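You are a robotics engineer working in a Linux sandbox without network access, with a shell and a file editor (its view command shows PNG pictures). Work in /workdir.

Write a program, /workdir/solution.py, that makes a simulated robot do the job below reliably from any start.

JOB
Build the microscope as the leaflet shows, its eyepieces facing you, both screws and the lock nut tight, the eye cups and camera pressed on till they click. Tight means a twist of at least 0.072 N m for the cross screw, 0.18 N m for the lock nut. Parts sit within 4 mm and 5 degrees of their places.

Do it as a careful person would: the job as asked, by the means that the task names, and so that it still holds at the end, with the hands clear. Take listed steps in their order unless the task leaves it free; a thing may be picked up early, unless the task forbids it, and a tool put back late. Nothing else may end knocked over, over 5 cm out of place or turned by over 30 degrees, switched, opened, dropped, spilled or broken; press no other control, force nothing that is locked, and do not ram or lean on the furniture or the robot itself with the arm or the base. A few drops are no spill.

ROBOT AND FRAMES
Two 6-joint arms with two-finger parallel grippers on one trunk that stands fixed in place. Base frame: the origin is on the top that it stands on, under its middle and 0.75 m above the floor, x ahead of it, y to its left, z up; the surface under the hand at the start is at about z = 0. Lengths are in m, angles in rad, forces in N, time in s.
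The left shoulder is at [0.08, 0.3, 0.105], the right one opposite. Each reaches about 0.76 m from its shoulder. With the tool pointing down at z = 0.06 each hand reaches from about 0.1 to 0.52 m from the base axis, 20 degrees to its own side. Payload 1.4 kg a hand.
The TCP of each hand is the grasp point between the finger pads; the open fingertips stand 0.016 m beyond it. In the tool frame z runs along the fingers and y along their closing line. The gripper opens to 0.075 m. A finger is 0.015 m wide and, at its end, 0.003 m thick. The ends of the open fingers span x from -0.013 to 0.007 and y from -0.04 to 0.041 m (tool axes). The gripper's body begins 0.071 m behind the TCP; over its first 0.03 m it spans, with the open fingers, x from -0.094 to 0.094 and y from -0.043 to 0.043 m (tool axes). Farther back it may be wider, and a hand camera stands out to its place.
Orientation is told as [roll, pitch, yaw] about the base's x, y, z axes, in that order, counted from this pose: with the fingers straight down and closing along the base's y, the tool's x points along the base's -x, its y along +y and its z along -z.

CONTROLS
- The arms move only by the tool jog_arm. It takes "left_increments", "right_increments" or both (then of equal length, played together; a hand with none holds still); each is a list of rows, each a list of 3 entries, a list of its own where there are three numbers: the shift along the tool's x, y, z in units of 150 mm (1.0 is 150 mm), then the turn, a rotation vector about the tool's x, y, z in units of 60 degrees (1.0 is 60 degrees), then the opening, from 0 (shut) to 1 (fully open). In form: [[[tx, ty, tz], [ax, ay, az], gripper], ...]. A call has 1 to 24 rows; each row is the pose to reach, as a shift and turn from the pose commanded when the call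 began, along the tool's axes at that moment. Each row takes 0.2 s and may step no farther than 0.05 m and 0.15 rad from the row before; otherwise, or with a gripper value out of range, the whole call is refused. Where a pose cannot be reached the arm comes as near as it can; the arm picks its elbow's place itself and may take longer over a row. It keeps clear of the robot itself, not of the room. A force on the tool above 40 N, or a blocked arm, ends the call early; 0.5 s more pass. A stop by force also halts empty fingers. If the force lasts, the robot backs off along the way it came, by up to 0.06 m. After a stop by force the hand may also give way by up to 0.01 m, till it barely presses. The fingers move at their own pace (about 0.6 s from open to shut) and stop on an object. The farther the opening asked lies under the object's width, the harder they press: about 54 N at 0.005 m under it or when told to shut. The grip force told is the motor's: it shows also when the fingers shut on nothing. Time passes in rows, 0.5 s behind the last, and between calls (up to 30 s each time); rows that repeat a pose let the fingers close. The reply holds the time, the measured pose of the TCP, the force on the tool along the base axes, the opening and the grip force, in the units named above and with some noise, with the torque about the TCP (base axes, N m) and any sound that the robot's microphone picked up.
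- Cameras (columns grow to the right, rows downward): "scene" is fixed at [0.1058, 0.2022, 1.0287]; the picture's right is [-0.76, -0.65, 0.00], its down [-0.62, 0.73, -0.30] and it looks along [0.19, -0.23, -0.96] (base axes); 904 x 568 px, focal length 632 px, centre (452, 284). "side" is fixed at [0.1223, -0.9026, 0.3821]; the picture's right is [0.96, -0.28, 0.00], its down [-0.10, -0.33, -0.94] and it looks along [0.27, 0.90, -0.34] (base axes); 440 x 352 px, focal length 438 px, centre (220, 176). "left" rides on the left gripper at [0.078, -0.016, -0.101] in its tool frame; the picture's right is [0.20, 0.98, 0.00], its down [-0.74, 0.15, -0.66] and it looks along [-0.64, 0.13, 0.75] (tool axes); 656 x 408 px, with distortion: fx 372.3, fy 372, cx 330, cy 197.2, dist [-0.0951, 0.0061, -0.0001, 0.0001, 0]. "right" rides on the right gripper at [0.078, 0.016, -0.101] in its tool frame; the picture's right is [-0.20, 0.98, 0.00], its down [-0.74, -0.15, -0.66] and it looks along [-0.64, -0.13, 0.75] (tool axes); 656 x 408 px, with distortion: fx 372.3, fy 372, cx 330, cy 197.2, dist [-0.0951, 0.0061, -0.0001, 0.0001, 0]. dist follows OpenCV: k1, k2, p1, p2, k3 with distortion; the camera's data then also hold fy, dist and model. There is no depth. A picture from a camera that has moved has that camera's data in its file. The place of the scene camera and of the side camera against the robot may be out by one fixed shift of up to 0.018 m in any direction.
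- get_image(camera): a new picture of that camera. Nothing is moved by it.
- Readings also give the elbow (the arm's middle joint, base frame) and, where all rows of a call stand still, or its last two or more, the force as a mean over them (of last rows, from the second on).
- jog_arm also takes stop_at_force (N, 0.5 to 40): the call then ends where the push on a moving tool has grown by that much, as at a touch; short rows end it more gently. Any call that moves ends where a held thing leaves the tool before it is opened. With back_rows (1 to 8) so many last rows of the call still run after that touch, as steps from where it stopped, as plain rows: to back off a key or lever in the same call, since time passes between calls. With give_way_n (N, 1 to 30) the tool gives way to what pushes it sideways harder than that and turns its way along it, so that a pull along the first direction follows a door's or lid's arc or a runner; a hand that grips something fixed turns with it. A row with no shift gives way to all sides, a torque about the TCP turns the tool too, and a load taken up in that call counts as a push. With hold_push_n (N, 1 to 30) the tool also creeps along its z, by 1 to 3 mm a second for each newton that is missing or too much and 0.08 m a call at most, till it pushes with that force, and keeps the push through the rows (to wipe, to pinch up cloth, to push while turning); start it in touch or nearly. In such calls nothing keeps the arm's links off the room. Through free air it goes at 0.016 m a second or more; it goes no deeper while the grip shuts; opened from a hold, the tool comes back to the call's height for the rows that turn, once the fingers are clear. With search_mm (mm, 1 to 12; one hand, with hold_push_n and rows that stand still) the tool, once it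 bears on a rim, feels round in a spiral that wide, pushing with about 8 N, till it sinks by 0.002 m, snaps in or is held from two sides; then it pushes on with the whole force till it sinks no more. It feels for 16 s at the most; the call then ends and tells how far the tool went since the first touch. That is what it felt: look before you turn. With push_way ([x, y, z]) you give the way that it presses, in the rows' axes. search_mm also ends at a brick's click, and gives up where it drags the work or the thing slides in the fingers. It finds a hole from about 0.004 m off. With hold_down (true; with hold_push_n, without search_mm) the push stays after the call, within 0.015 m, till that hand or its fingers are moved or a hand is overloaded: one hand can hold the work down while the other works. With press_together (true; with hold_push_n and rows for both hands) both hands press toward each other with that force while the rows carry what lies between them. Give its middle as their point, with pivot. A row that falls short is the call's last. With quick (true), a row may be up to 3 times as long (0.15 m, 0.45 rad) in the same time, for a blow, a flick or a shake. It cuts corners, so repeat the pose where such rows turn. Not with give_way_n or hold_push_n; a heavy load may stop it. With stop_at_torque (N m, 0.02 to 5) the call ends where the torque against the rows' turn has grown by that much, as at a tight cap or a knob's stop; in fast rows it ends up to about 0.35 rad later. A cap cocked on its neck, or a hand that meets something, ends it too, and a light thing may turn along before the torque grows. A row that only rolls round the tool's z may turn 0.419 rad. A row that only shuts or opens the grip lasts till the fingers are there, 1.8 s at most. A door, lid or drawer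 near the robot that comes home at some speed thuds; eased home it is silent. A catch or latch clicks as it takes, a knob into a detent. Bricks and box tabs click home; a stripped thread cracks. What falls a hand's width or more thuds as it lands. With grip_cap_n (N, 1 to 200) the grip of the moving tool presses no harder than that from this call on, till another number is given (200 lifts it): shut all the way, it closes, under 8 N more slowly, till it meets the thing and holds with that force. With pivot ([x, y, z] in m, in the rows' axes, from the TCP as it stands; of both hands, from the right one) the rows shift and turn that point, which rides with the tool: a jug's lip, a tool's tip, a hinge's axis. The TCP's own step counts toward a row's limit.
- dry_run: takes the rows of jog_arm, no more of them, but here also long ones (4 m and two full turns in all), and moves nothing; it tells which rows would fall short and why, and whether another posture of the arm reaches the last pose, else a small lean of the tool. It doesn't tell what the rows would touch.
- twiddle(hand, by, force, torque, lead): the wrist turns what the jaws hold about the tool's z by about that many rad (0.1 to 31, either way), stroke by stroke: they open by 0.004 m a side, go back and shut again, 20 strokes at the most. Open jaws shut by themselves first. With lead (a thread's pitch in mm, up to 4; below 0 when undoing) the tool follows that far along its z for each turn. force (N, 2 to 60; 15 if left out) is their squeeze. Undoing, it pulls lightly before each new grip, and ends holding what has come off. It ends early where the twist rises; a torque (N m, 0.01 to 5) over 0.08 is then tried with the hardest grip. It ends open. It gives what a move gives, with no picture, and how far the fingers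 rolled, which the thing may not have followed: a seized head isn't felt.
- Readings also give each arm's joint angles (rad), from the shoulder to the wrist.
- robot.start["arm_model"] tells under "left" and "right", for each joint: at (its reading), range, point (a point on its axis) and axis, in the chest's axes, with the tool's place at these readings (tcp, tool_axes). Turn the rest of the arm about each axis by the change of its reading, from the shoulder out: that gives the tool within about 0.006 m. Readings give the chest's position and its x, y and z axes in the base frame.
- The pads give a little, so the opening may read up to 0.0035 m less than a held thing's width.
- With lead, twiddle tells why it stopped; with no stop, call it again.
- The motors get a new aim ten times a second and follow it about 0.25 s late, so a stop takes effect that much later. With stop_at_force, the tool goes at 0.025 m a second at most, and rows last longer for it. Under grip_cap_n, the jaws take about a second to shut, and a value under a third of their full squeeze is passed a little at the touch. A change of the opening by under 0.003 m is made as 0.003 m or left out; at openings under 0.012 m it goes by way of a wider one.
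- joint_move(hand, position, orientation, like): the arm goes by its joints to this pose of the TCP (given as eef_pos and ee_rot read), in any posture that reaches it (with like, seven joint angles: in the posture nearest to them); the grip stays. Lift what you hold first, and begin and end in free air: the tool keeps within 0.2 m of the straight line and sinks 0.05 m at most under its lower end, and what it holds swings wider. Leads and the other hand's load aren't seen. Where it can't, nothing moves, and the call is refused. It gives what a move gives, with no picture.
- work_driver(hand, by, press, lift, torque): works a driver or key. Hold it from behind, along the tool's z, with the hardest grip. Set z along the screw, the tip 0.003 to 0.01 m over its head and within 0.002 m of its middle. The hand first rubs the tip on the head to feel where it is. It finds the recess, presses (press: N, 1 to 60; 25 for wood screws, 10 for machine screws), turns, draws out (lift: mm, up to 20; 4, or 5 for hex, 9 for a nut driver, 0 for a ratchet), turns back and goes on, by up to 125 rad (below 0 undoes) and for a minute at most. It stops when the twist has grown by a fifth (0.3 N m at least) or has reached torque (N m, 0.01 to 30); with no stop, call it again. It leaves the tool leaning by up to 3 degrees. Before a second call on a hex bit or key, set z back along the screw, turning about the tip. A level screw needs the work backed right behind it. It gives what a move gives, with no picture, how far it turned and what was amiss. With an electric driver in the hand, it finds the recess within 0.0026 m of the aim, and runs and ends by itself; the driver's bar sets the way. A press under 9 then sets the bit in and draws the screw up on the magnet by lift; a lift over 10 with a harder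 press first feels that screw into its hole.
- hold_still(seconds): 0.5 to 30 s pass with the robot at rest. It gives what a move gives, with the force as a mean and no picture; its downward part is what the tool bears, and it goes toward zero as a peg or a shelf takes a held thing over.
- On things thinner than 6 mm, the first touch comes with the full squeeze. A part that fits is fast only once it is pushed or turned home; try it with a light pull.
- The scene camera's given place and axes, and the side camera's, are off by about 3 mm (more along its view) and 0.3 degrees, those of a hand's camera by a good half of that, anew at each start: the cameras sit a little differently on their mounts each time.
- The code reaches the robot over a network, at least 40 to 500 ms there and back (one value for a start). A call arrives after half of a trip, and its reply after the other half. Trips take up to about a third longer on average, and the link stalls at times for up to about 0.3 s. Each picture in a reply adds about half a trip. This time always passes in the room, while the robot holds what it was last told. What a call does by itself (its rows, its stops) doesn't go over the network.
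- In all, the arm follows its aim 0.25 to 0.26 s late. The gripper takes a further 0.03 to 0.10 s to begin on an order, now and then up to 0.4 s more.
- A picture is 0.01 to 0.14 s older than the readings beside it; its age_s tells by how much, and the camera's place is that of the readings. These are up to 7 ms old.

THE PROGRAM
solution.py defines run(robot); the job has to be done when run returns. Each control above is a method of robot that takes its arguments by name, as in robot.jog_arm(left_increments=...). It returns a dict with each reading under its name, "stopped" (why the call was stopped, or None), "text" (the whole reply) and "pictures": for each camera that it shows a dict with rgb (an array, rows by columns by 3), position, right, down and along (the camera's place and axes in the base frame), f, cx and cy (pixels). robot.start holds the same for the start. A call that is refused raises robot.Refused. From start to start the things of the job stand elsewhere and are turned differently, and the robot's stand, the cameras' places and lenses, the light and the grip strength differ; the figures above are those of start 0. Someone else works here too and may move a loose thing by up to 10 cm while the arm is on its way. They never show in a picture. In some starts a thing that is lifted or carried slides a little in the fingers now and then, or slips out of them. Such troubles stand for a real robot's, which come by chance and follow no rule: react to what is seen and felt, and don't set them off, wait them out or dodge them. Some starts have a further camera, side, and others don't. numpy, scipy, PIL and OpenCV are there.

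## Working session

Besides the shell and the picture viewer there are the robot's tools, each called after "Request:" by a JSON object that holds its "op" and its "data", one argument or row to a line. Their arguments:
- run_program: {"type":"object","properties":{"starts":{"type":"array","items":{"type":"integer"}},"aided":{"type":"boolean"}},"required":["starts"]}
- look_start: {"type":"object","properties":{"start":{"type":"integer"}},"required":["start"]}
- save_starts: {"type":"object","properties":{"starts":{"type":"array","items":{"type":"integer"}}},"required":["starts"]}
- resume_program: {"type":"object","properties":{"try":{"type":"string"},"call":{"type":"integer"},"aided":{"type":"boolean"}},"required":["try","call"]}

Start 0 reads:
time_s: 0.0
left_eef_pos: [0.3991, 0.2981, 0.1125]
left_ee_rot: [-0.002, -0.005, 0.004]
left_wrist_force: [-0.2, 0.3, -0.1]
left_wrist_torque: [0.03, -0.02, -0.02]
left_gripper_width: 0.0749
left_grip_force: 0.0
left_joint angles: [0.003, 0.429, 0.0, 1.349, 1.358, 1.569, 0.007]
left_elbow: [0.19, 0.2991, 0.345]
right_eef_pos: [0.3987, -0.2976, 0.1305]
right_ee_rot: [0.003, -0.003, 0.0]
right_wrist_force: [0.5, 0.8, -0.5]
right_wrist_torque: [-0.02, 0.02, -0.01]
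right_gripper_width: 0.0749
right_grip_force: 0.0
right_joint angles: [0.005, 0.435, 0.0, 1.271, 1.433, 1.567, 0.003]
right_elbow: [0.191, -0.299, 0.344]
chest position: [0.0002, 0.0001, 0.1049]
chest axes: [[1.0, 0.0, 0.0], [0.0, 1.0, 0.0], [0.0, 0.0, 1.0]]
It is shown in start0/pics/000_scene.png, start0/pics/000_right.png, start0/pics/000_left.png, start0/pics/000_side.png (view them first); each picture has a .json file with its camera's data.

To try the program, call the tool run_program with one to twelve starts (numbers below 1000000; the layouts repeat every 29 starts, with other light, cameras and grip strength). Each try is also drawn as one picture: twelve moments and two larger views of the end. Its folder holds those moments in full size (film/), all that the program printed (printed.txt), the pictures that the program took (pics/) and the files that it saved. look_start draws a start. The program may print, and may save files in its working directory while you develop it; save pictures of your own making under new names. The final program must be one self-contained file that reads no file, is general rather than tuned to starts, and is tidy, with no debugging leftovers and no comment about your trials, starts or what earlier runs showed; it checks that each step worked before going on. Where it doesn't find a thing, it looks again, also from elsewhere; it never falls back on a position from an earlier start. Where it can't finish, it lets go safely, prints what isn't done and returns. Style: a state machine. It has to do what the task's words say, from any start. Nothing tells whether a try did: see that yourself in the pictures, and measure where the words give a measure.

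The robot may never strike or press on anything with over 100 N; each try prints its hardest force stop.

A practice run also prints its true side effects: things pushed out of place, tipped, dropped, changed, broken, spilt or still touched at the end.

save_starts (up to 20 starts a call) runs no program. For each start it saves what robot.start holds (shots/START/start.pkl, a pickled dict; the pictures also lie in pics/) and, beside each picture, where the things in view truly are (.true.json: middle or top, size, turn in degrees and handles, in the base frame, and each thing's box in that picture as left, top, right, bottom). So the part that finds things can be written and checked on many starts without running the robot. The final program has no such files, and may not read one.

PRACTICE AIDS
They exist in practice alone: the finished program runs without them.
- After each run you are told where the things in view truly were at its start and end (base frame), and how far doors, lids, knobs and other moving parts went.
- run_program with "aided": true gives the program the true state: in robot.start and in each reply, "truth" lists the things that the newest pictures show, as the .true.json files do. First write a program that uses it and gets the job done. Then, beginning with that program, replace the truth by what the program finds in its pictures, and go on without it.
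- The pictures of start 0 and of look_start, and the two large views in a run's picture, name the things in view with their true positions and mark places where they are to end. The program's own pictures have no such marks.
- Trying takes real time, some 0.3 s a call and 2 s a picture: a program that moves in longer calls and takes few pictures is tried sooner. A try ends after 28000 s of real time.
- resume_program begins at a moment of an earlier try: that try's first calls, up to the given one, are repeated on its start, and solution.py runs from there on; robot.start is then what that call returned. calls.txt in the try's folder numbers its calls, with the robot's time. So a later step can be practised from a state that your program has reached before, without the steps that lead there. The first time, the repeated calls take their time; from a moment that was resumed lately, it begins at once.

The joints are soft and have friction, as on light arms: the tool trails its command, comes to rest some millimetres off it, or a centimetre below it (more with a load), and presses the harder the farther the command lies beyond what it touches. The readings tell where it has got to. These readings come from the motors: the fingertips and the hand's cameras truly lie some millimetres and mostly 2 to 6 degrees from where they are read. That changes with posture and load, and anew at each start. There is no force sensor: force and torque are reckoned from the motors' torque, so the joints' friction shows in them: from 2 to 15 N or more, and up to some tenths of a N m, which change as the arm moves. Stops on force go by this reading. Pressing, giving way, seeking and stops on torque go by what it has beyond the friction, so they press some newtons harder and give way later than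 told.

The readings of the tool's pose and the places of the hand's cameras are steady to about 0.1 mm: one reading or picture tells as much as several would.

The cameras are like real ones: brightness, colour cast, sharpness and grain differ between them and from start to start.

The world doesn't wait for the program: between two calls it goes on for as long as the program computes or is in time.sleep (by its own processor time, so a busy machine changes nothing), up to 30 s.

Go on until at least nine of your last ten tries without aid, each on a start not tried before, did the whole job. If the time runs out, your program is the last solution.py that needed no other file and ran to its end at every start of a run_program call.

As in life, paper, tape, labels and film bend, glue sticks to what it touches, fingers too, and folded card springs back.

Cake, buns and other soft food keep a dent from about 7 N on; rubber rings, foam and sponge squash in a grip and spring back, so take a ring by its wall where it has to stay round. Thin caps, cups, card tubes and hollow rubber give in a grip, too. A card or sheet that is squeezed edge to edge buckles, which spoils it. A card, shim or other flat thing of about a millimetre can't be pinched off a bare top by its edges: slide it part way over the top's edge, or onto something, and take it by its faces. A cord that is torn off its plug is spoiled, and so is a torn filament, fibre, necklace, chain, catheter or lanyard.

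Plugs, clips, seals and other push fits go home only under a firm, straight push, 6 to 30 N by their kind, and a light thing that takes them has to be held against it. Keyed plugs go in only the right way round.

```bash
cd /workdir; ls -laR . | head -50; nproc; free -g; python3 -c "import cv2, numpy, scipy; print(cv2.__version__, numpy.__version__, scipy.__version__)"; python3 --version
```

```text
.:
total 16
drwxr-xr-x  4 agent agent 4096 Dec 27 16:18 .
drwxr-xr-x 22 root  root  4096 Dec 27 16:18 ..
drwxr-xr-x  2 agent agent 4096 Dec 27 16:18 pics
drwxr-xr-x  3 agent agent 4096 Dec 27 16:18 start0

./pics:
total 8
drwxr-xr-x 2 agent agent 4096 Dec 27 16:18 .
drwxr-xr-x 4 agent agent 4096 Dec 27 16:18 ..

./start0:
total 12
drwxr-xr-x 3 agent agent 4096 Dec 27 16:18 .
drwxr-xr-x 4 agent agent 4096 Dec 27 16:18 ..
drwxr-xr-x 2 agent agent 4096 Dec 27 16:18 pics

./start0/pics:
total 1644
drwxr-xr-x 2 agent agent   4096 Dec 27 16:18 .
drwxr-xr-x 3 agent agent   4096 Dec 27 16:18 ..
-rw-r--r-- 1 agent agent    278 Jan  1  1970 000_left.json
-rw-r--r-- 1 agent agent 367989 Jan  1  1970 000_left.png
-rw-r--r-- 1 agent agent    278 Jan  1  1970 000_right.json
-rw-r--r-- 1 agent agent 305995 Jan  1  1970 000_right.png
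-rw-r--r-- 1 agent agent    199 Jan  1  1970 000_scene.json
-rw-r--r-- 1 agent agent 742951 Jan  1  1970 000_scene.png
-rw-r--r-- 1 agent agent    198 Jan  1  1970 000_side.json
-rw-r--r-- 1 agent agent 234127 Jan  1  1970 000_side.png
2
               total        used        free      shared  buff/cache   available
Mem:               3           0           3           0           0           3
Swap:              0           0           0
4.12.0 2.3.5 1.16.1
Python 3.13.15
```

View /workdir/start0/pics/000_scene.png

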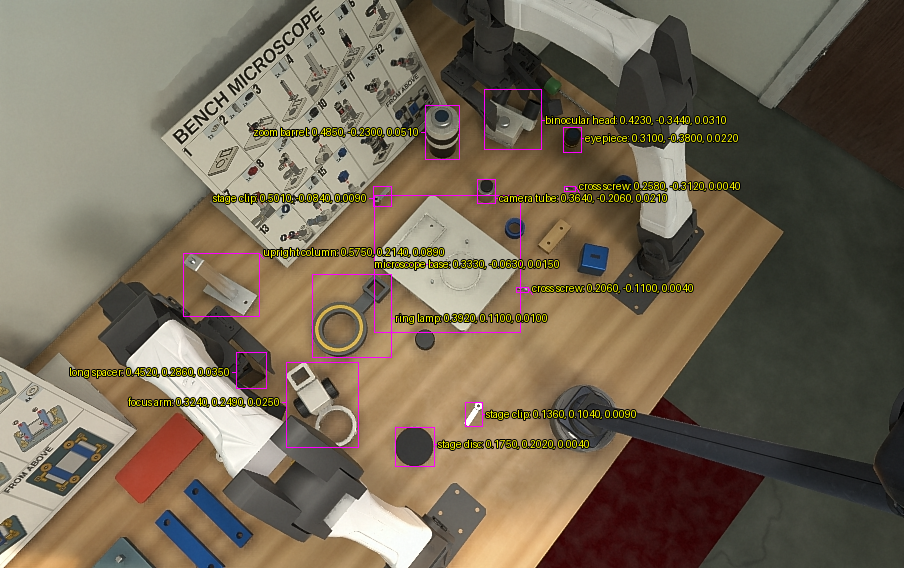

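View /workdir/start0/pics/000_right.png

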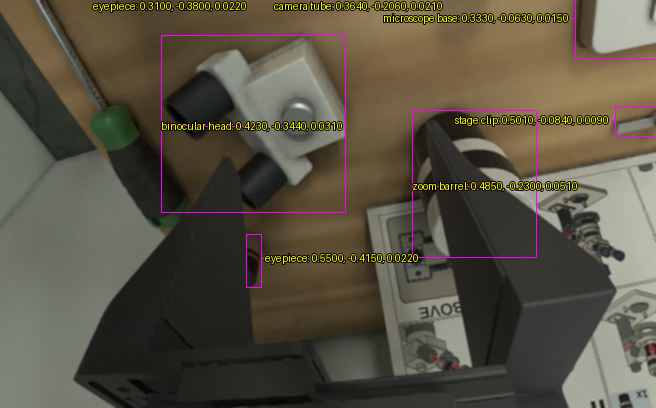

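View /workdir/start0/pics/000_left.png

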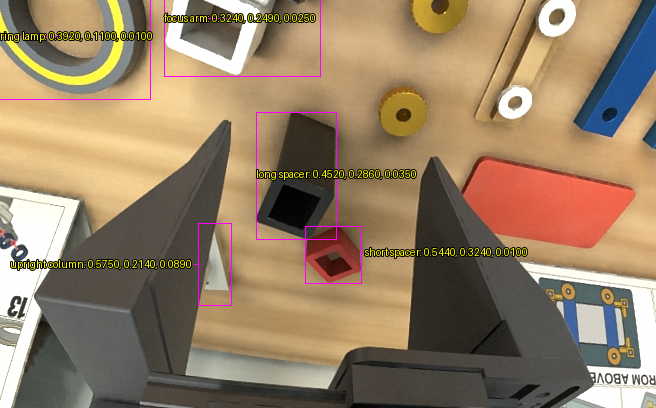

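View /workdir/start0/pics/000_side.png

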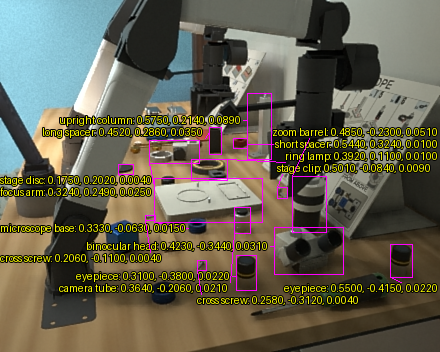

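Request:
{"op": "save_starts", "data": {
  "starts": [0,1,2,3,4,5,6,7,8,9,10,11,12,13,14,15,16,17,18,19]
}}

```text
shots/0: start.pkl, pics/000_scene.true.json, pics/000_right.true.json, pics/000_left.true.json, pics/000_side.true.json
shots/1: start.pkl, pics/000_scene.true.json, pics/000_right.true.json, pics/000_left.true.json, pics/000_side.true.json
shots/2: start.pkl, pics/000_scene.true.json, pics/000_right.true.json, pics/000_left.true.json, pics/000_side.true.json
shots/3: start.pkl, pics/000_scene.true.json, pics/000_right.true.json, pics/000_left.true.json, pics/000_side.true.json
shots/4: start.pkl, pics/000_scene.true.json, pics/000_right.true.json, pics/000_left.true.json, pics/000_side.true.json
shots/5: start.pkl, pics/000_scene.true.json, pics/000_right.true.json, pics/000_left.true.json, pics/000_side.true.json
shots/6: start.pkl, pics/000_scene.true.json, pics/000_right.true.json, pics/000_left.true.json, pics/000_side.true.json
shots/7: start.pkl, pics/000_scene.true.json, pics/000_right.true.json, pics/000_left.true.json, pics/000_side.true.json
shots/8: start.pkl, pics/000_scene.true.json, pics/000_right.true.json, pics/000_left.true.json, pics/000_side.true.json
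shots/9: start.pkl, pics/000_scene.true.json, pics/000_right.true.json, pics/000_left.true.json, pics/000_side.true.json
shots/10: start.pkl, pics/000_scene.true.json, pics/000_right.true.json, pics/000_left.true.json, pics/000_side.true.json
shots/11: start.pkl, pics/000_scene.true.json, pics/000_right.true.json, pics/000_left.true.json, pics/000_side.true.json
shots/12: start.pkl, pics/000_scene.true.json, pics/000_right.true.json, pics/000_left.true.json, pics/000_side.true.json
shots/13: start.pkl, pics/000_scene.true.json, pics/000_right.true.json, pics/000_left.true.json, pics/000_side.true.json
shots/14: start.pkl, pics/000_scene.true.json, pics/000_right.true.json, pics/000_left.true.json, pics/000_side.true.json
shots/15: start.pkl, pics/000_scene.true.json, pics/000_right.true.json, pics/000_left.true.json, pics/000_side.true.json
shots/16: start.pkl, pics/000_scene.true.json, pics/000_right.true.json, pics/000_left.true.json, pics/000_side.true.json
shots/17: start.pkl, pics/000_scene.true.json, pics/000_right.true.json, pics/000_left.true.json, pics/000_side.true.json
shots/18: start.pkl, pics/000_scene.true.json, pics/000_right.true.json, pics/000_left.true.json, pics/000_side.true.json
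shots/19: start.pkl, pics/000_scene.true.json, pics/000_right.true.json, pics/000_left.true.json, pics/000_side.true.json
```

```bash
cd /workdir; cat start0/pics/*.json; ls -R shots | head -40; ls pics | head
```

```text
{"position": [0.3219, 0.2818, 0.2136], "right": [-0.2059, 0.9785, -0.0015], "down": [0.7346, 0.1555, 0.6604], "along": [0.6465, 0.1349, -0.7509], "f": 372.3, "cx": 330.0, "cy": 197.2, "fy": 372.0, "dist": [-0.0951, 0.0061, -0.0001, 0.0001, 0], "model": "radial", "age_s": 0.025}{"position": [0.3213, -0.2821, 0.2306], "right": [0.2018, 0.9794, 0.0065], "down": [0.737, -0.1561, 0.6576], "along": [0.6451, -0.1279, -0.7533], "f": 372.3, "cx": 330.0, "cy": 197.2, "fy": 372.0, "dist": [-0.0951, 0.0061, -0.0001, 0.0001, 0], "model": "radial", "age_s": 0.035}{"position": [0.1058, 0.2022, 1.0287], "right": [-0.7628, -0.6466, 0.0], "down": [-0.6177, 0.7287, -0.2956], "along": [0.1912, -0.2255, -0.9553], "f": 631.8, "cx": 452.0, "cy": 284.0, "age_s": 0.042}{"position": [0.1223, -0.9026, 0.3821], "right": [0.9593, -0.2824, 0.0], "down": [-0.0966, -0.3281, -0.9397], "along": [0.2654, 0.9014, -0.342], "f": 437.7, "cx": 220.0, "cy": 176.0, "age_s": 0.071}shots:
0
1
10
11
12
13
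14
15
16
17
18
19
2
3
4
5
6
7
8
9

shots/0:
pics
start.pkl

shots/0/pics:
000_left.json
000_left.png
000_left.true.json
000_right.json
000_right.png
000_right.true.json
000_scene.json
000_scene.png
000_scene.true.json
000_side.json
000_side.png
000_side.true.json
```

```bash
cd /workdir; python3 -c "
import pickle, json, pprint
s=pickle.load(open('shots/0/start.pkl','rb'))
for k,v in s.items():
    if k=='pictures':
        for c,p in v.items(): print(c,{a:(b.shape if hasattr(b,'shape') else b) for a,b in p.items()})
    else: print(k, v)
for c in ['scene','left','right','side']:
    d=json.load(open(f'shots/0/pics/000_{c}.true.json'))
    print(c)
    for t in (d if isinstance(d,list) else d.items()): print('  ',t)
"
```

```text
stopped None
text time_s: 0.0
left_eef_pos: [0.3991, 0.2981, 0.1125]
left_ee_rot: [-0.002, -0.005, 0.004]
left_wrist_force: [-0.2, 0.3, -0.1]
left_wrist_torque: [0.03, -0.02, -0.02]
left_gripper_width: 0.0749
left_grip_force: 0.0
left_joint angles: [0.003, 0.429, 0.0, 1.349, 1.358, 1.569, 0.007]
left_elbow: [0.19, 0.2991, 0.345]
right_eef_pos: [0.3987, -0.2976, 0.1305]
right_ee_rot: [0.003, -0.003, 0.0]
right_wrist_force: [0.5, 0.8, -0.5]
right_wrist_torque: [-0.02, 0.02, -0.01]
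right_gripper_width: 0.0749
right_grip_force: 0.0
right_joint angles: [0.005, 0.435, 0.0, 1.271, 1.433, 1.567, 0.003]
right_elbow: [0.191, -0.299, 0.344]
chest position: [0.0002, 0.0001, 0.1049]
chest axes: [[1.0, 0.0, 0.0], [0.0, 1.0, 0.0], [0.0, 0.0, 1.0]]
time_s 0.0
left_eef_pos [0.3991, 0.2981, 0.1125]
left_ee_rot [-0.002, -0.005, 0.004]
left_wrist_force [-0.2, 0.3, -0.1]
left_wrist_torque [0.03, -0.02, -0.02]
left_gripper_width 0.0749
left_grip_force 0.0
left_joint angles [0.003, 0.429, 0.0, 1.349, 1.358, 1.569, 0.007]
left_elbow [0.19, 0.2991, 0.345]
right_eef_pos [0.3987, -0.2976, 0.1305]
right_ee_rot [0.003, -0.003, 0.0]
right_wrist_force [0.5, 0.8, -0.5]
right_wrist_torque [-0.02, 0.02, -0.01]
right_gripper_width 0.0749
right_grip_force 0.0
right_joint angles [0.005, 0.435, 0.0, 1.271, 1.433, 1.567, 0.003]
right_elbow [0.191, -0.299, 0.344]
chest position [0.0002, 0.0001, 0.1049]
chest axes [[1.0, 0.0, 0.0], [0.0, 1.0, 0.0], [0.0, 0.0, 1.0]]
scene {'position': (3,), 'right': (3,), 'down': (3,), 'along': (3,), 'f': 631.8, 'cx': 452.0, 'cy': 284.0, 'age_s': 0.042, 'rgb': (568, 904, 3)}
right {'position': (3,), 'right': (3,), 'down': (3,), 'along': (3,), 'f': 372.3, 'cx': 330.0, 'cy': 197.2, 'fy': 372.0, 'dist': (5,), 'model': 'radial', 'age_s': 0.035, 'rgb': (408, 656, 3)}
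left {'position': (3,), 'right': (3,), 'down': (3,), 'along': (3,), 'f': 372.3, 'cx': 330.0, 'cy': 197.2, 'fy': 372.0, 'dist': (5,), 'model': 'radial', 'age_s': 0.025, 'rgb': (408, 656, 3)}
side {'position': (3,), 'right': (3,), 'down': (3,), 'along': (3,), 'f': 437.7, 'cx': 220.0, 'cy': 176.0, 'age_s': 0.071, 'rgb': (352, 440, 3)}
arm_model {'left': {'at': [0.00384, 0.42918, 0.0, 1.34931, 1.35769, 1.5687, 0.00646], 'range': [[-2.58309, 3.01942], [-1.53589, 2.05949], [0.0, 0.0], [0.03491, 3.05433], [-1.53589, 1.53589], [0.03491, 3.10669], [-2.05949, 2.05949]], 'point': [[0.06, 0.3, -0.0409], [0.08, 0.2999, 0.0], [0.08, 0.2999, 0.0], [0.1898, 0.2995, 0.2401], [0.4419, 0.2985, 0.2483], [0.4818, 0.2984, 0.1745], [0.4425, 0.2985, 0.139]], 'axis': [[0.0, 0.0, -1.0], [0.0038, 1.0, 0.0], [0.0, 0.0, 0.0], [0.0038, 1.0, 0.0], [0.0038, 1.0, 0.0], [1.0, -0.0038, 0.0054], [-0.0054, 0.0021, 1.0]], 'slides': [False, False, False, False, False, False, False], 'tcp': [0.3992, 0.2981, 0.0078], 'tool_axes': [[-1.0, -0.0027, -0.0054], [-0.0027, 1.0, -0.0021], [0.0054, -0.0021, -1.0]]}, 'right': {'at': [0.00471, 0.43511, 0.0, 1.27043, 1.43326, 1.56678, 0.00419], 'range': [[-2.58309, 3.01942], [-1.53589, 2.05949], [0.0, 0.0], [0.03491, 3.05433], [-1.53589, 1.53589], [0.03491, 3.10669], [-2.05949, 2.05949]], 'point': [[0.06, -0.3, -0.0409], [0.08, -0.2999, 0.0], [0.08, -0.2999, 0.0], [0.1913, -0.2994, 0.2394], [0.4421, -0.2982, 0.266], [0.4818, -0.298, 0.1921], [0.4424, -0.2981, 0.1567]], 'axis': [[0.0, 0.0, 1.0], [-0.0046, 1.0, 0.0], [0.0, 0.0, 0.0], [-0.0046, 1.0, 0.0], [-0.0046, 1.0, 0.0], [-1.0, -0.0046, -0.0028], [0.0028, 0.0041, -1.0]], 'slides': [False, False, False, False, False, False, False], 'tcp': [0.3988, -0.2976, 0.0255], 'tool_axes': [[-1.0, -0.0005, -0.0028], [-0.0005, 1.0, 0.0041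], [0.0028, 0.0041, -1.0]]}}
scene
   ('time_s', 0.0)
   ('things', [{'name': 'microscope base', 'centre': [0.333, -0.063, 0.015], 'size': [0.158, 0.198, 0.029], 'yaw': -89.0, 'tilt': 0, 'foot_top_z': [0.0, 0.029], 'box': [374, 195, 520, 332]}, {'name': 'stage disc', 'centre': [0.175, 0.202, 0.004], 'size': [0.06, 0.06, 0.007], 'yaw': 153.0, 'tilt': 0, 'foot_top_z': [0.0, 0.007], 'box': [395, 427, 434, 466]}, {'name': 'stage clip', 'centre': [0.501, -0.084, 0.009], 'size': [0.04, 0.012, 0.017], 'yaw': -89.0, 'tilt': 0, 'foot_top_z': [0.0, 0.017], 'box': [373, 186, 391, 206]}, {'name': 'stage clip', 'centre': [0.136, 0.104, 0.009], 'size': [0.04, 0.012, 0.017], 'yaw': 96.0, 'tilt': 0, 'foot_top_z': [0.0, 0.017], 'box': [465, 402, 482, 426]}, {'name': 'upright column', 'centre': [0.575, 0.214, 0.089], 'size': [0.084, 0.04, 0.179], 'yaw': 10.0, 'tilt': 0, 'foot_top_z': [0.0, 0.179], 'box': [183, 253, 259, 316]}, {'name': 'long spacer', 'centre': [0.452, 0.286, 0.035], 'size': [0.036, 0.032, 0.07], 'yaw': -13.0, 'tilt': 0, 'foot_top_z': [0.0, 0.07], 'box': [236, 352, 266, 388]}, {'name': 'ring lamp', 'centre': [0.392, 0.11, 0.01], 'size': [0.09, 0.151, 0.02], 'yaw': 180.0, 'tilt': 0, 'foot_top_z': [0.0, 0.02], 'box': [312, 274, 391, 357]}, {'name': 'short spacer', 'centre': [0.544, 0.324, 0.01], 'size': [0.036, 0.032, 0.02], 'yaw': -137.0, 'tilt': 0, 'foot_top_z': [0.0, 0.02]}, {'name': 'focus arm', 'centre': [0.324, 0.249, 0.025], 'size': [0.066, 0.137, 0.05], 'yaw': -104.0, 'tilt': 0, 'foot_top_z': [0.0, 0.05], 'box': [286, 362, 358, 447]}, {'name': 'zoom barrel', 'centre': [0.485, -0.23, 0.051], 'size': [0.058, 0.058, 0.102], 'yaw': -99.0, 'tilt': 0, 'foot_top_z': [0.0, 0.102], 'box': [425, 105, 459, 159]}, {'name': 'binocular head', 'centre': [0.423, -0.344, 0.031], 'size':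 [0.092, 0.086, 0.062], 'yaw': 11.0, 'tilt': 0, 'foot_top_z': [0.0, 0.062], 'box': [484, 89, 541, 149]}, {'name': 'eyepiece', 'centre': [0.55, -0.415, 0.022], 'size': [0.028, 0.028, 0.044], 'yaw': -94.0, 'tilt': 0, 'foot_top_z': [0.0, 0.044]}, {'name': 'eyepiece', 'centre': [0.31, -0.38, 0.022], 'size': [0.028, 0.028, 0.044], 'yaw': 139.0, 'tilt': 0, 'foot_top_z': [0.0, 0.044], 'box': [563, 127, 581, 152]}, {'name': 'camera tube', 'centre': [0.364, -0.206, 0.021], 'size': [0.03, 0.03, 0.041], 'yaw': -98.0, 'tilt': 0, 'foot_top_z': [0.0, 0.041], 'box': [477, 179, 495, 203]}, {'name': 'cross screw', 'centre': [0.206, -0.11, 0.004], 'size': [0.009, 0.009, 0.019], 'yaw': 32.0, 'tilt': 80, 'foot_top_z': [-0.003, 0.01], 'box': [516, 287, 528, 292]}, {'name': 'cross screw', 'centre': [0.258, -0.312, 0.004], 'size': [0.009, 0.009, 0.019], 'yaw': -133.0, 'tilt': 80, 'foot_top_z': [-0.003, 0.01], 'box': [564, 186, 575, 191]}])
left
   ('time_s', 0.0)
   ('things', [{'name': 'microscope base', 'centre': [0.333, -0.063, 0.015], 'size': [0.158, 0.198, 0.029], 'yaw': -89.0, 'tilt': 0, 'foot_top_z': [0.0, 0.029]}, {'name': 'stage disc', 'centre': [0.175, 0.202, 0.004], 'size': [0.06, 0.06, 0.007], 'yaw': 153.0, 'tilt': 0, 'foot_top_z': [0.0, 0.007]}, {'name': 'stage clip', 'centre': [0.501, -0.084, 0.009], 'size': [0.04, 0.012, 0.017], 'yaw': -89.0, 'tilt': 0, 'foot_top_z': [0.0, 0.017]}, {'name': 'stage clip', 'centre': [0.136, 0.104, 0.009], 'size': [0.04, 0.012, 0.017], 'yaw': 96.0, 'tilt': 0, 'foot_top_z': [0.0, 0.017]}, {'name': 'upright column', 'centre': [0.575, 0.214, 0.089], 'size': [0.084, 0.04, 0.179], 'yaw': 10.0, 'tilt': 0, 'foot_top_z': [0.0, 0.179], 'box': [198, 223, 231, 305]}, {'name': 'long spacer', 'centre': [0.452, 0.286, 0.035], 'size': [0.036, 0.032, 0.07], 'yaw':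 -13.0, 'tilt': 0, 'foot_top_z': [0.0, 0.07], 'box': [256, 112, 336, 239]}, {'name': 'ring lamp', 'centre': [0.392, 0.11, 0.01], 'size': [0.09, 0.151, 0.02], 'yaw': 180.0, 'tilt': 0, 'foot_top_z': [0.0, 0.02], 'box': [-16, -29, 150, 99]}, {'name': 'short spacer', 'centre': [0.544, 0.324, 0.01], 'size': [0.036, 0.032, 0.02], 'yaw': -137.0, 'tilt': 0, 'foot_top_z': [0.0, 0.02], 'box': [305, 226, 361, 283]}, {'name': 'focus arm', 'centre': [0.324, 0.249, 0.025], 'size': [0.066, 0.137, 0.05], 'yaw': -104.0, 'tilt': 0, 'foot_top_z': [0.0, 0.05], 'box': [164, -35, 320, 76]}, {'name': 'zoom barrel', 'centre': [0.485, -0.23, 0.051], 'size': [0.058, 0.058, 0.102], 'yaw': -99.0, 'tilt': 0, 'foot_top_z': [0.0, 0.102]}, {'name': 'binocular head', 'centre': [0.423, -0.344, 0.031], 'size': [0.092, 0.086, 0.062], 'yaw': 11.0, 'tilt': 0, 'foot_top_z': [0.0, 0.062]}, {'name': 'eyepiece', 'centre': [0.55, -0.415, 0.022], 'size': [0.028, 0.028, 0.044], 'yaw': -94.0, 'tilt': 0, 'foot_top_z': [0.0, 0.044]}, {'name': 'eyepiece', 'centre': [0.31, -0.38, 0.022], 'size': [0.028, 0.028, 0.044], 'yaw': 139.0, 'tilt': 0, 'foot_top_z': [0.0, 0.044]}, {'name': 'camera tube', 'centre': [0.364, -0.206, 0.021], 'size': [0.03, 0.03, 0.041], 'yaw': -98.0, 'tilt': 0, 'foot_top_z': [0.0, 0.041]}, {'name': 'cross screw', 'centre': [0.206, -0.11, 0.004], 'size': [0.009, 0.009, 0.019], 'yaw': 32.0, 'tilt': 80, 'foot_top_z': [-0.003, 0.01]}, {'name': 'cross screw', 'centre': [0.258, -0.312, 0.004], 'size': [0.009, 0.009, 0.019], 'yaw': -133.0, 'tilt': 80, 'foot_top_z': [-0.003, 0.01]}])
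right
   ('time_s', 0.0)
   ('things', [{'name': 'microscope base', 'centre': [0.333, -0.063, 0.015], 'size': [0.158, 0.198, 0.029], 'yaw': -89.0, 'tilt': 0, 'foot_top_z': [0.0, 0.029], 'box': [575, -24, 673, 59]}, {'name': 'stage disc', 'centre': [0.175, 0.202, 0.004], 'size': [0.06, 0.06, 0.007], 'yaw': 153.0, 'tilt': 0, 'foot_top_z': [0.0, 0.007]}, {'name': 'stage clip', 'centre': [0.501, -0.084, 0.009], 'size': [0.04, 0.012, 0.017], 'yaw': -89.0, 'tilt': 0, 'foot_top_z': [0.0, 0.017], 'box': [615, 106, 678, 136]}, {'name': 'stage clip', 'centre': [0.136, 0.104, 0.009], 'size': [0.04, 0.012, 0.017], 'yaw': 96.0, 'tilt': 0, 'foot_top_z': [0.0, 0.017]}, {'name': 'upright column', 'centre': [0.575, 0.214, 0.089], 'size': [0.084, 0.04, 0.179], 'yaw': 10.0, 'tilt': 0, 'foot_top_z': [0.0, 0.179]}, {'name': 'long spacer', 'centre': [0.452, 0.286, 0.035], 'size': [0.036, 0.032, 0.07], 'yaw': -13.0, 'tilt': 0, 'foot_top_z': [0.0, 0.07]}, {'name': 'ring lamp', 'centre': [0.392, 0.11, 0.01], 'size': [0.09, 0.151, 0.02], 'yaw': 180.0, 'tilt': 0, 'foot_top_z': [0.0, 0.02]}, {'name': 'short spacer', 'centre': [0.544, 0.324, 0.01], 'size': [0.036, 0.032, 0.02], 'yaw': -137.0, 'tilt': 0, 'foot_top_z': [0.0, 0.02]}, {'name': 'focus arm', 'centre': [0.324, 0.249, 0.025], 'size': [0.066, 0.137, 0.05], 'yaw': -104.0, 'tilt': 0, 'foot_top_z': [0.0, 0.05]}, {'name': 'zoom barrel', 'centre': [0.485, -0.23, 0.051], 'size': [0.058, 0.058, 0.102], 'yaw': -99.0, 'tilt': 0, 'foot_top_z': [0.0, 0.102], 'box': [412, 110, 536, 257]}, {'name': 'binocular head', 'centre': [0.423, -0.344, 0.031], 'size': [0.092, 0.086, 0.062], 'yaw': 11.0, 'tilt': 0, 'foot_top_z': [0.0, 0.062], 'box': [161, 35, 345, 212]}, {'name': 'eyepiece', 'centre': [0.55, -0.415, 0.022], 'size': [0.028, 0.028, 0.044], 'yaw': -94.0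, 'tilt': 0, 'foot_top_z': [0.0, 0.044], 'box': [246, 234, 261, 287]}, {'name': 'eyepiece', 'centre': [0.31, -0.38, 0.022], 'size': [0.028, 0.028, 0.044], 'yaw': 139.0, 'tilt': 0, 'foot_top_z': [0.0, 0.044], 'box': [93, -28, 130, -19]}, {'name': 'camera tube', 'centre': [0.364, -0.206, 0.021], 'size': [0.03, 0.03, 0.041], 'yaw': -98.0, 'tilt': 0, 'foot_top_z': [0.0, 0.041], 'box': [449, -33, 520, -6]}, {'name': 'cross screw', 'centre': [0.206, -0.11, 0.004], 'size': [0.009, 0.009, 0.019], 'yaw': 32.0, 'tilt': 80, 'foot_top_z': [-0.003, 0.01]}, {'name': 'cross screw', 'centre': [0.258, -0.312, 0.004], 'size': [0.009, 0.009, 0.019], 'yaw': -133.0, 'tilt': 80, 'foot_top_z': [-0.003, 0.01]}])
side
   ('time_s', 0.0)
   ('things', [{'name': 'microscope base', 'centre': [0.333, -0.063, 0.015], 'size': [0.158, 0.198, 0.029], 'yaw': -89.0, 'tilt': 0, 'foot_top_z': [0.0, 0.029], 'box': [154, 178, 262, 222]}, {'name': 'stage disc', 'centre': [0.175, 0.202, 0.004], 'size': [0.06, 0.06, 0.007], 'yaw': 153.0, 'tilt': 0, 'foot_top_z': [0.0, 0.007], 'box': [118, 164, 133, 174]}, {'name': 'stage clip', 'centre': [0.501, -0.084, 0.009], 'size': [0.04, 0.012, 0.017], 'yaw': -89.0, 'tilt': 0, 'foot_top_z': [0.0, 0.017], 'box': [277, 187, 287, 198]}, {'name': 'stage clip', 'centre': [0.136, 0.104, 0.009], 'size': [0.04, 0.012, 0.017], 'yaw': 96.0, 'tilt': 0, 'foot_top_z': [0.0, 0.017]}, {'name': 'upright column', 'centre': [0.575, 0.214, 0.089], 'size': [0.084, 0.04, 0.179], 'yaw': 10.0, 'tilt': 0, 'foot_top_z': [0.0, 0.179], 'box': [247, 93, 271, 159]}, {'name': 'long spacer', 'centre': [0.452, 0.286, 0.035], 'size': [0.036, 0.032, 0.07], 'yaw': -13.0, 'tilt': 0, 'foot_top_z': [0.0, 0.07], 'box': [209, 127, 221, 154]}, {'name': 'ring lamp', 'centre': [0.392, 0.11, 0.01], 'size': [0.09, 0.151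, 0.02], 'yaw': 180.0, 'tilt': 0, 'foot_top_z': [0.0, 0.02], 'box': [191, 159, 227, 180]}, {'name': 'short spacer', 'centre': [0.544, 0.324, 0.01], 'size': [0.036, 0.032, 0.02], 'yaw': -137.0, 'tilt': 0, 'foot_top_z': [0.0, 0.02], 'box': [233, 138, 247, 148]}, {'name': 'focus arm', 'centre': [0.324, 0.249, 0.025], 'size': [0.066, 0.137, 0.05], 'yaw': -104.0, 'tilt': 0, 'foot_top_z': [0.0, 0.05], 'box': [149, 140, 199, 163]}, {'name': 'zoom barrel', 'centre': [0.485, -0.23, 0.051], 'size': [0.058, 0.058, 0.102], 'yaw': -99.0, 'tilt': 0, 'foot_top_z': [0.0, 0.102], 'box': [292, 176, 326, 232]}, {'name': 'binocular head', 'centre': [0.423, -0.344, 0.031], 'size': [0.092, 0.086, 0.062], 'yaw': 11.0, 'tilt': 0, 'foot_top_z': [0.0, 0.062], 'box': [274, 227, 343, 274]}, {'name': 'eyepiece', 'centre': [0.55, -0.415, 0.022], 'size': [0.028, 0.028, 0.044], 'yaw': -94.0, 'tilt': 0, 'foot_top_z': [0.0, 0.044], 'box': [390, 244, 412, 277]}, {'name': 'eyepiece', 'centre': [0.31, -0.38, 0.022], 'size': [0.028, 0.028, 0.044], 'yaw': 139.0, 'tilt': 0, 'foot_top_z': [0.0, 0.044], 'box': [236, 255, 256, 290]}, {'name': 'camera tube', 'centre': [0.364, -0.206, 0.021], 'size': [0.03, 0.03, 0.041], 'yaw': -98.0, 'tilt': 0, 'foot_top_z': [0.0, 0.041], 'box': [234, 207, 250, 233]}, {'name': 'cross screw', 'centre': [0.206, -0.11, 0.004], 'size': [0.009, 0.009, 0.019], 'yaw': 32.0, 'tilt': 80, 'foot_top_z': [-0.003, 0.01], 'box': [145, 215, 155, 220]}, {'name': 'cross screw', 'centre': [0.258, -0.312, 0.004], 'size': [0.009, 0.009, 0.019], 'yaw': -133.0, 'tilt': 80, 'foot_top_z': [-0.003, 0.01], 'box': [197, 260, 206, 270]}])
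```

Request:
{"op": "save_starts", "data": {
  "starts": [20,21,22,23,24,25,26,27,28,29,30,31,32,33,34,35,36,37,38,39]
}}

```text
shots/20: start.pkl, pics/000_scene.true.json, pics/000_right.true.json, pics/000_left.true.json, pics/000_side.true.json
shots/21: start.pkl, pics/000_scene.true.json, pics/000_right.true.json, pics/000_left.true.json, pics/000_side.true.json
shots/22: start.pkl, pics/000_scene.true.json, pics/000_right.true.json, pics/000_left.true.json, pics/000_side.true.json
shots/23: start.pkl, pics/000_scene.true.json, pics/000_right.true.json, pics/000_left.true.json, pics/000_side.true.json
shots/24: start.pkl, pics/000_scene.true.json, pics/000_right.true.json, pics/000_left.true.json, pics/000_side.true.json
shots/25: start.pkl, pics/000_scene.true.json, pics/000_right.true.json, pics/000_left.true.json, pics/000_side.true.json
shots/26: start.pkl, pics/000_scene.true.json, pics/000_right.true.json, pics/000_left.true.json, pics/000_side.true.json
shots/27: start.pkl, pics/000_scene.true.json, pics/000_right.true.json, pics/000_left.true.json, pics/000_side.true.json
shots/28: start.pkl, pics/000_scene.true.json, pics/000_right.true.json, pics/000_left.true.json, pics/000_side.true.json
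shots/29: start.pkl, pics/000_scene.true.json, pics/000_right.true.json, pics/000_left.true.json, pics/000_side.true.json
shots/30: start.pkl, pics/000_scene.true.json, pics/000_right.true.json, pics/000_left.true.json, pics/000_side.true.json
shots/31: start.pkl, pics/000_scene.true.json, pics/000_right.true.json, pics/000_left.true.json, pics/000_side.true.json
shots/32: start.pkl, pics/000_scene.true.json, pics/000_right.true.json, pics/000_left.true.json, pics/000_side.true.json
shots/33: start.pkl, pics/000_scene.true.json, pics/000_right.true.json, pics/000_left.true.json, pics/000_side.true.json
shots/34: start.pkl, pics/000_scene.true.json, pics/000_right.true.json, pics/000_left.true.json, pics/000_side.true.json
shots/35: start.pkl, pics/000_scene.true.json, pics/000_right.true.json, pics/000_left.true.json, pics/000_side.true.json
shots/36: start.pkl, pics/000_scene.true.json, pics/000_right.true.json, pics/000_left.true.json, pics/000_side.true.json
shots/37: start.pkl, pics/000_scene.true.json, pics/000_right.true.json, pics/000_left.true.json, pics/000_side.true.json
shots/38: start.pkl, pics/000_scene.true.json, pics/000_right.true.json, pics/000_left.true.json, pics/000_side.true.json
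shots/39: start.pkl, pics/000_scene.true.json, pics/000_right.true.json, pics/000_left.true.json, pics/000_side.true.json
```

View /workdir/shots/0/pics/000_scene.png

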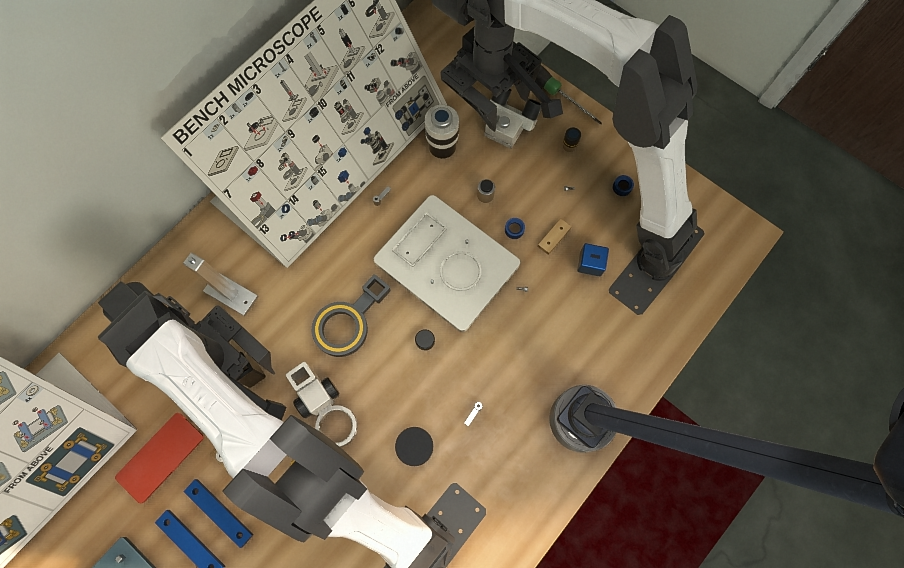

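```bash
cd /workdir; mkdir -p v; python3 -c "
import cv2, numpy as np
for k in range(3):
    ims=[cv2.imread(f'shots/{i}/pics/000_scene.png') for i in range(1+4*k,5+4*k)]
    print([im.shape for im in ims])
    ims=[cv2.resize(im,(904,568)) for im in ims]
    cv2.imwrite(f'v/sc{k}.png',np.vstack([np.hstack(ims[:2]),np.hstack(ims[2:])]))
im=cv2.imread('shots/0/pics/000_scene.png')
cv2.imwrite('v/leaf0.png',cv2.resize(im[0:280,150:460],None,fx=4,fy=4,interpolation=cv2.INTER_CUBIC))
"
```

```text
[(568, 904, 3), (568, 904, 3), (568, 904, 3), (568, 904, 3)]
[(568, 904, 3), (568, 904, 3), (568, 904, 3), (568, 904, 3)]
[(568, 904, 3), (568, 904, 3), (568, 904, 3), (568, 904, 3)]
```

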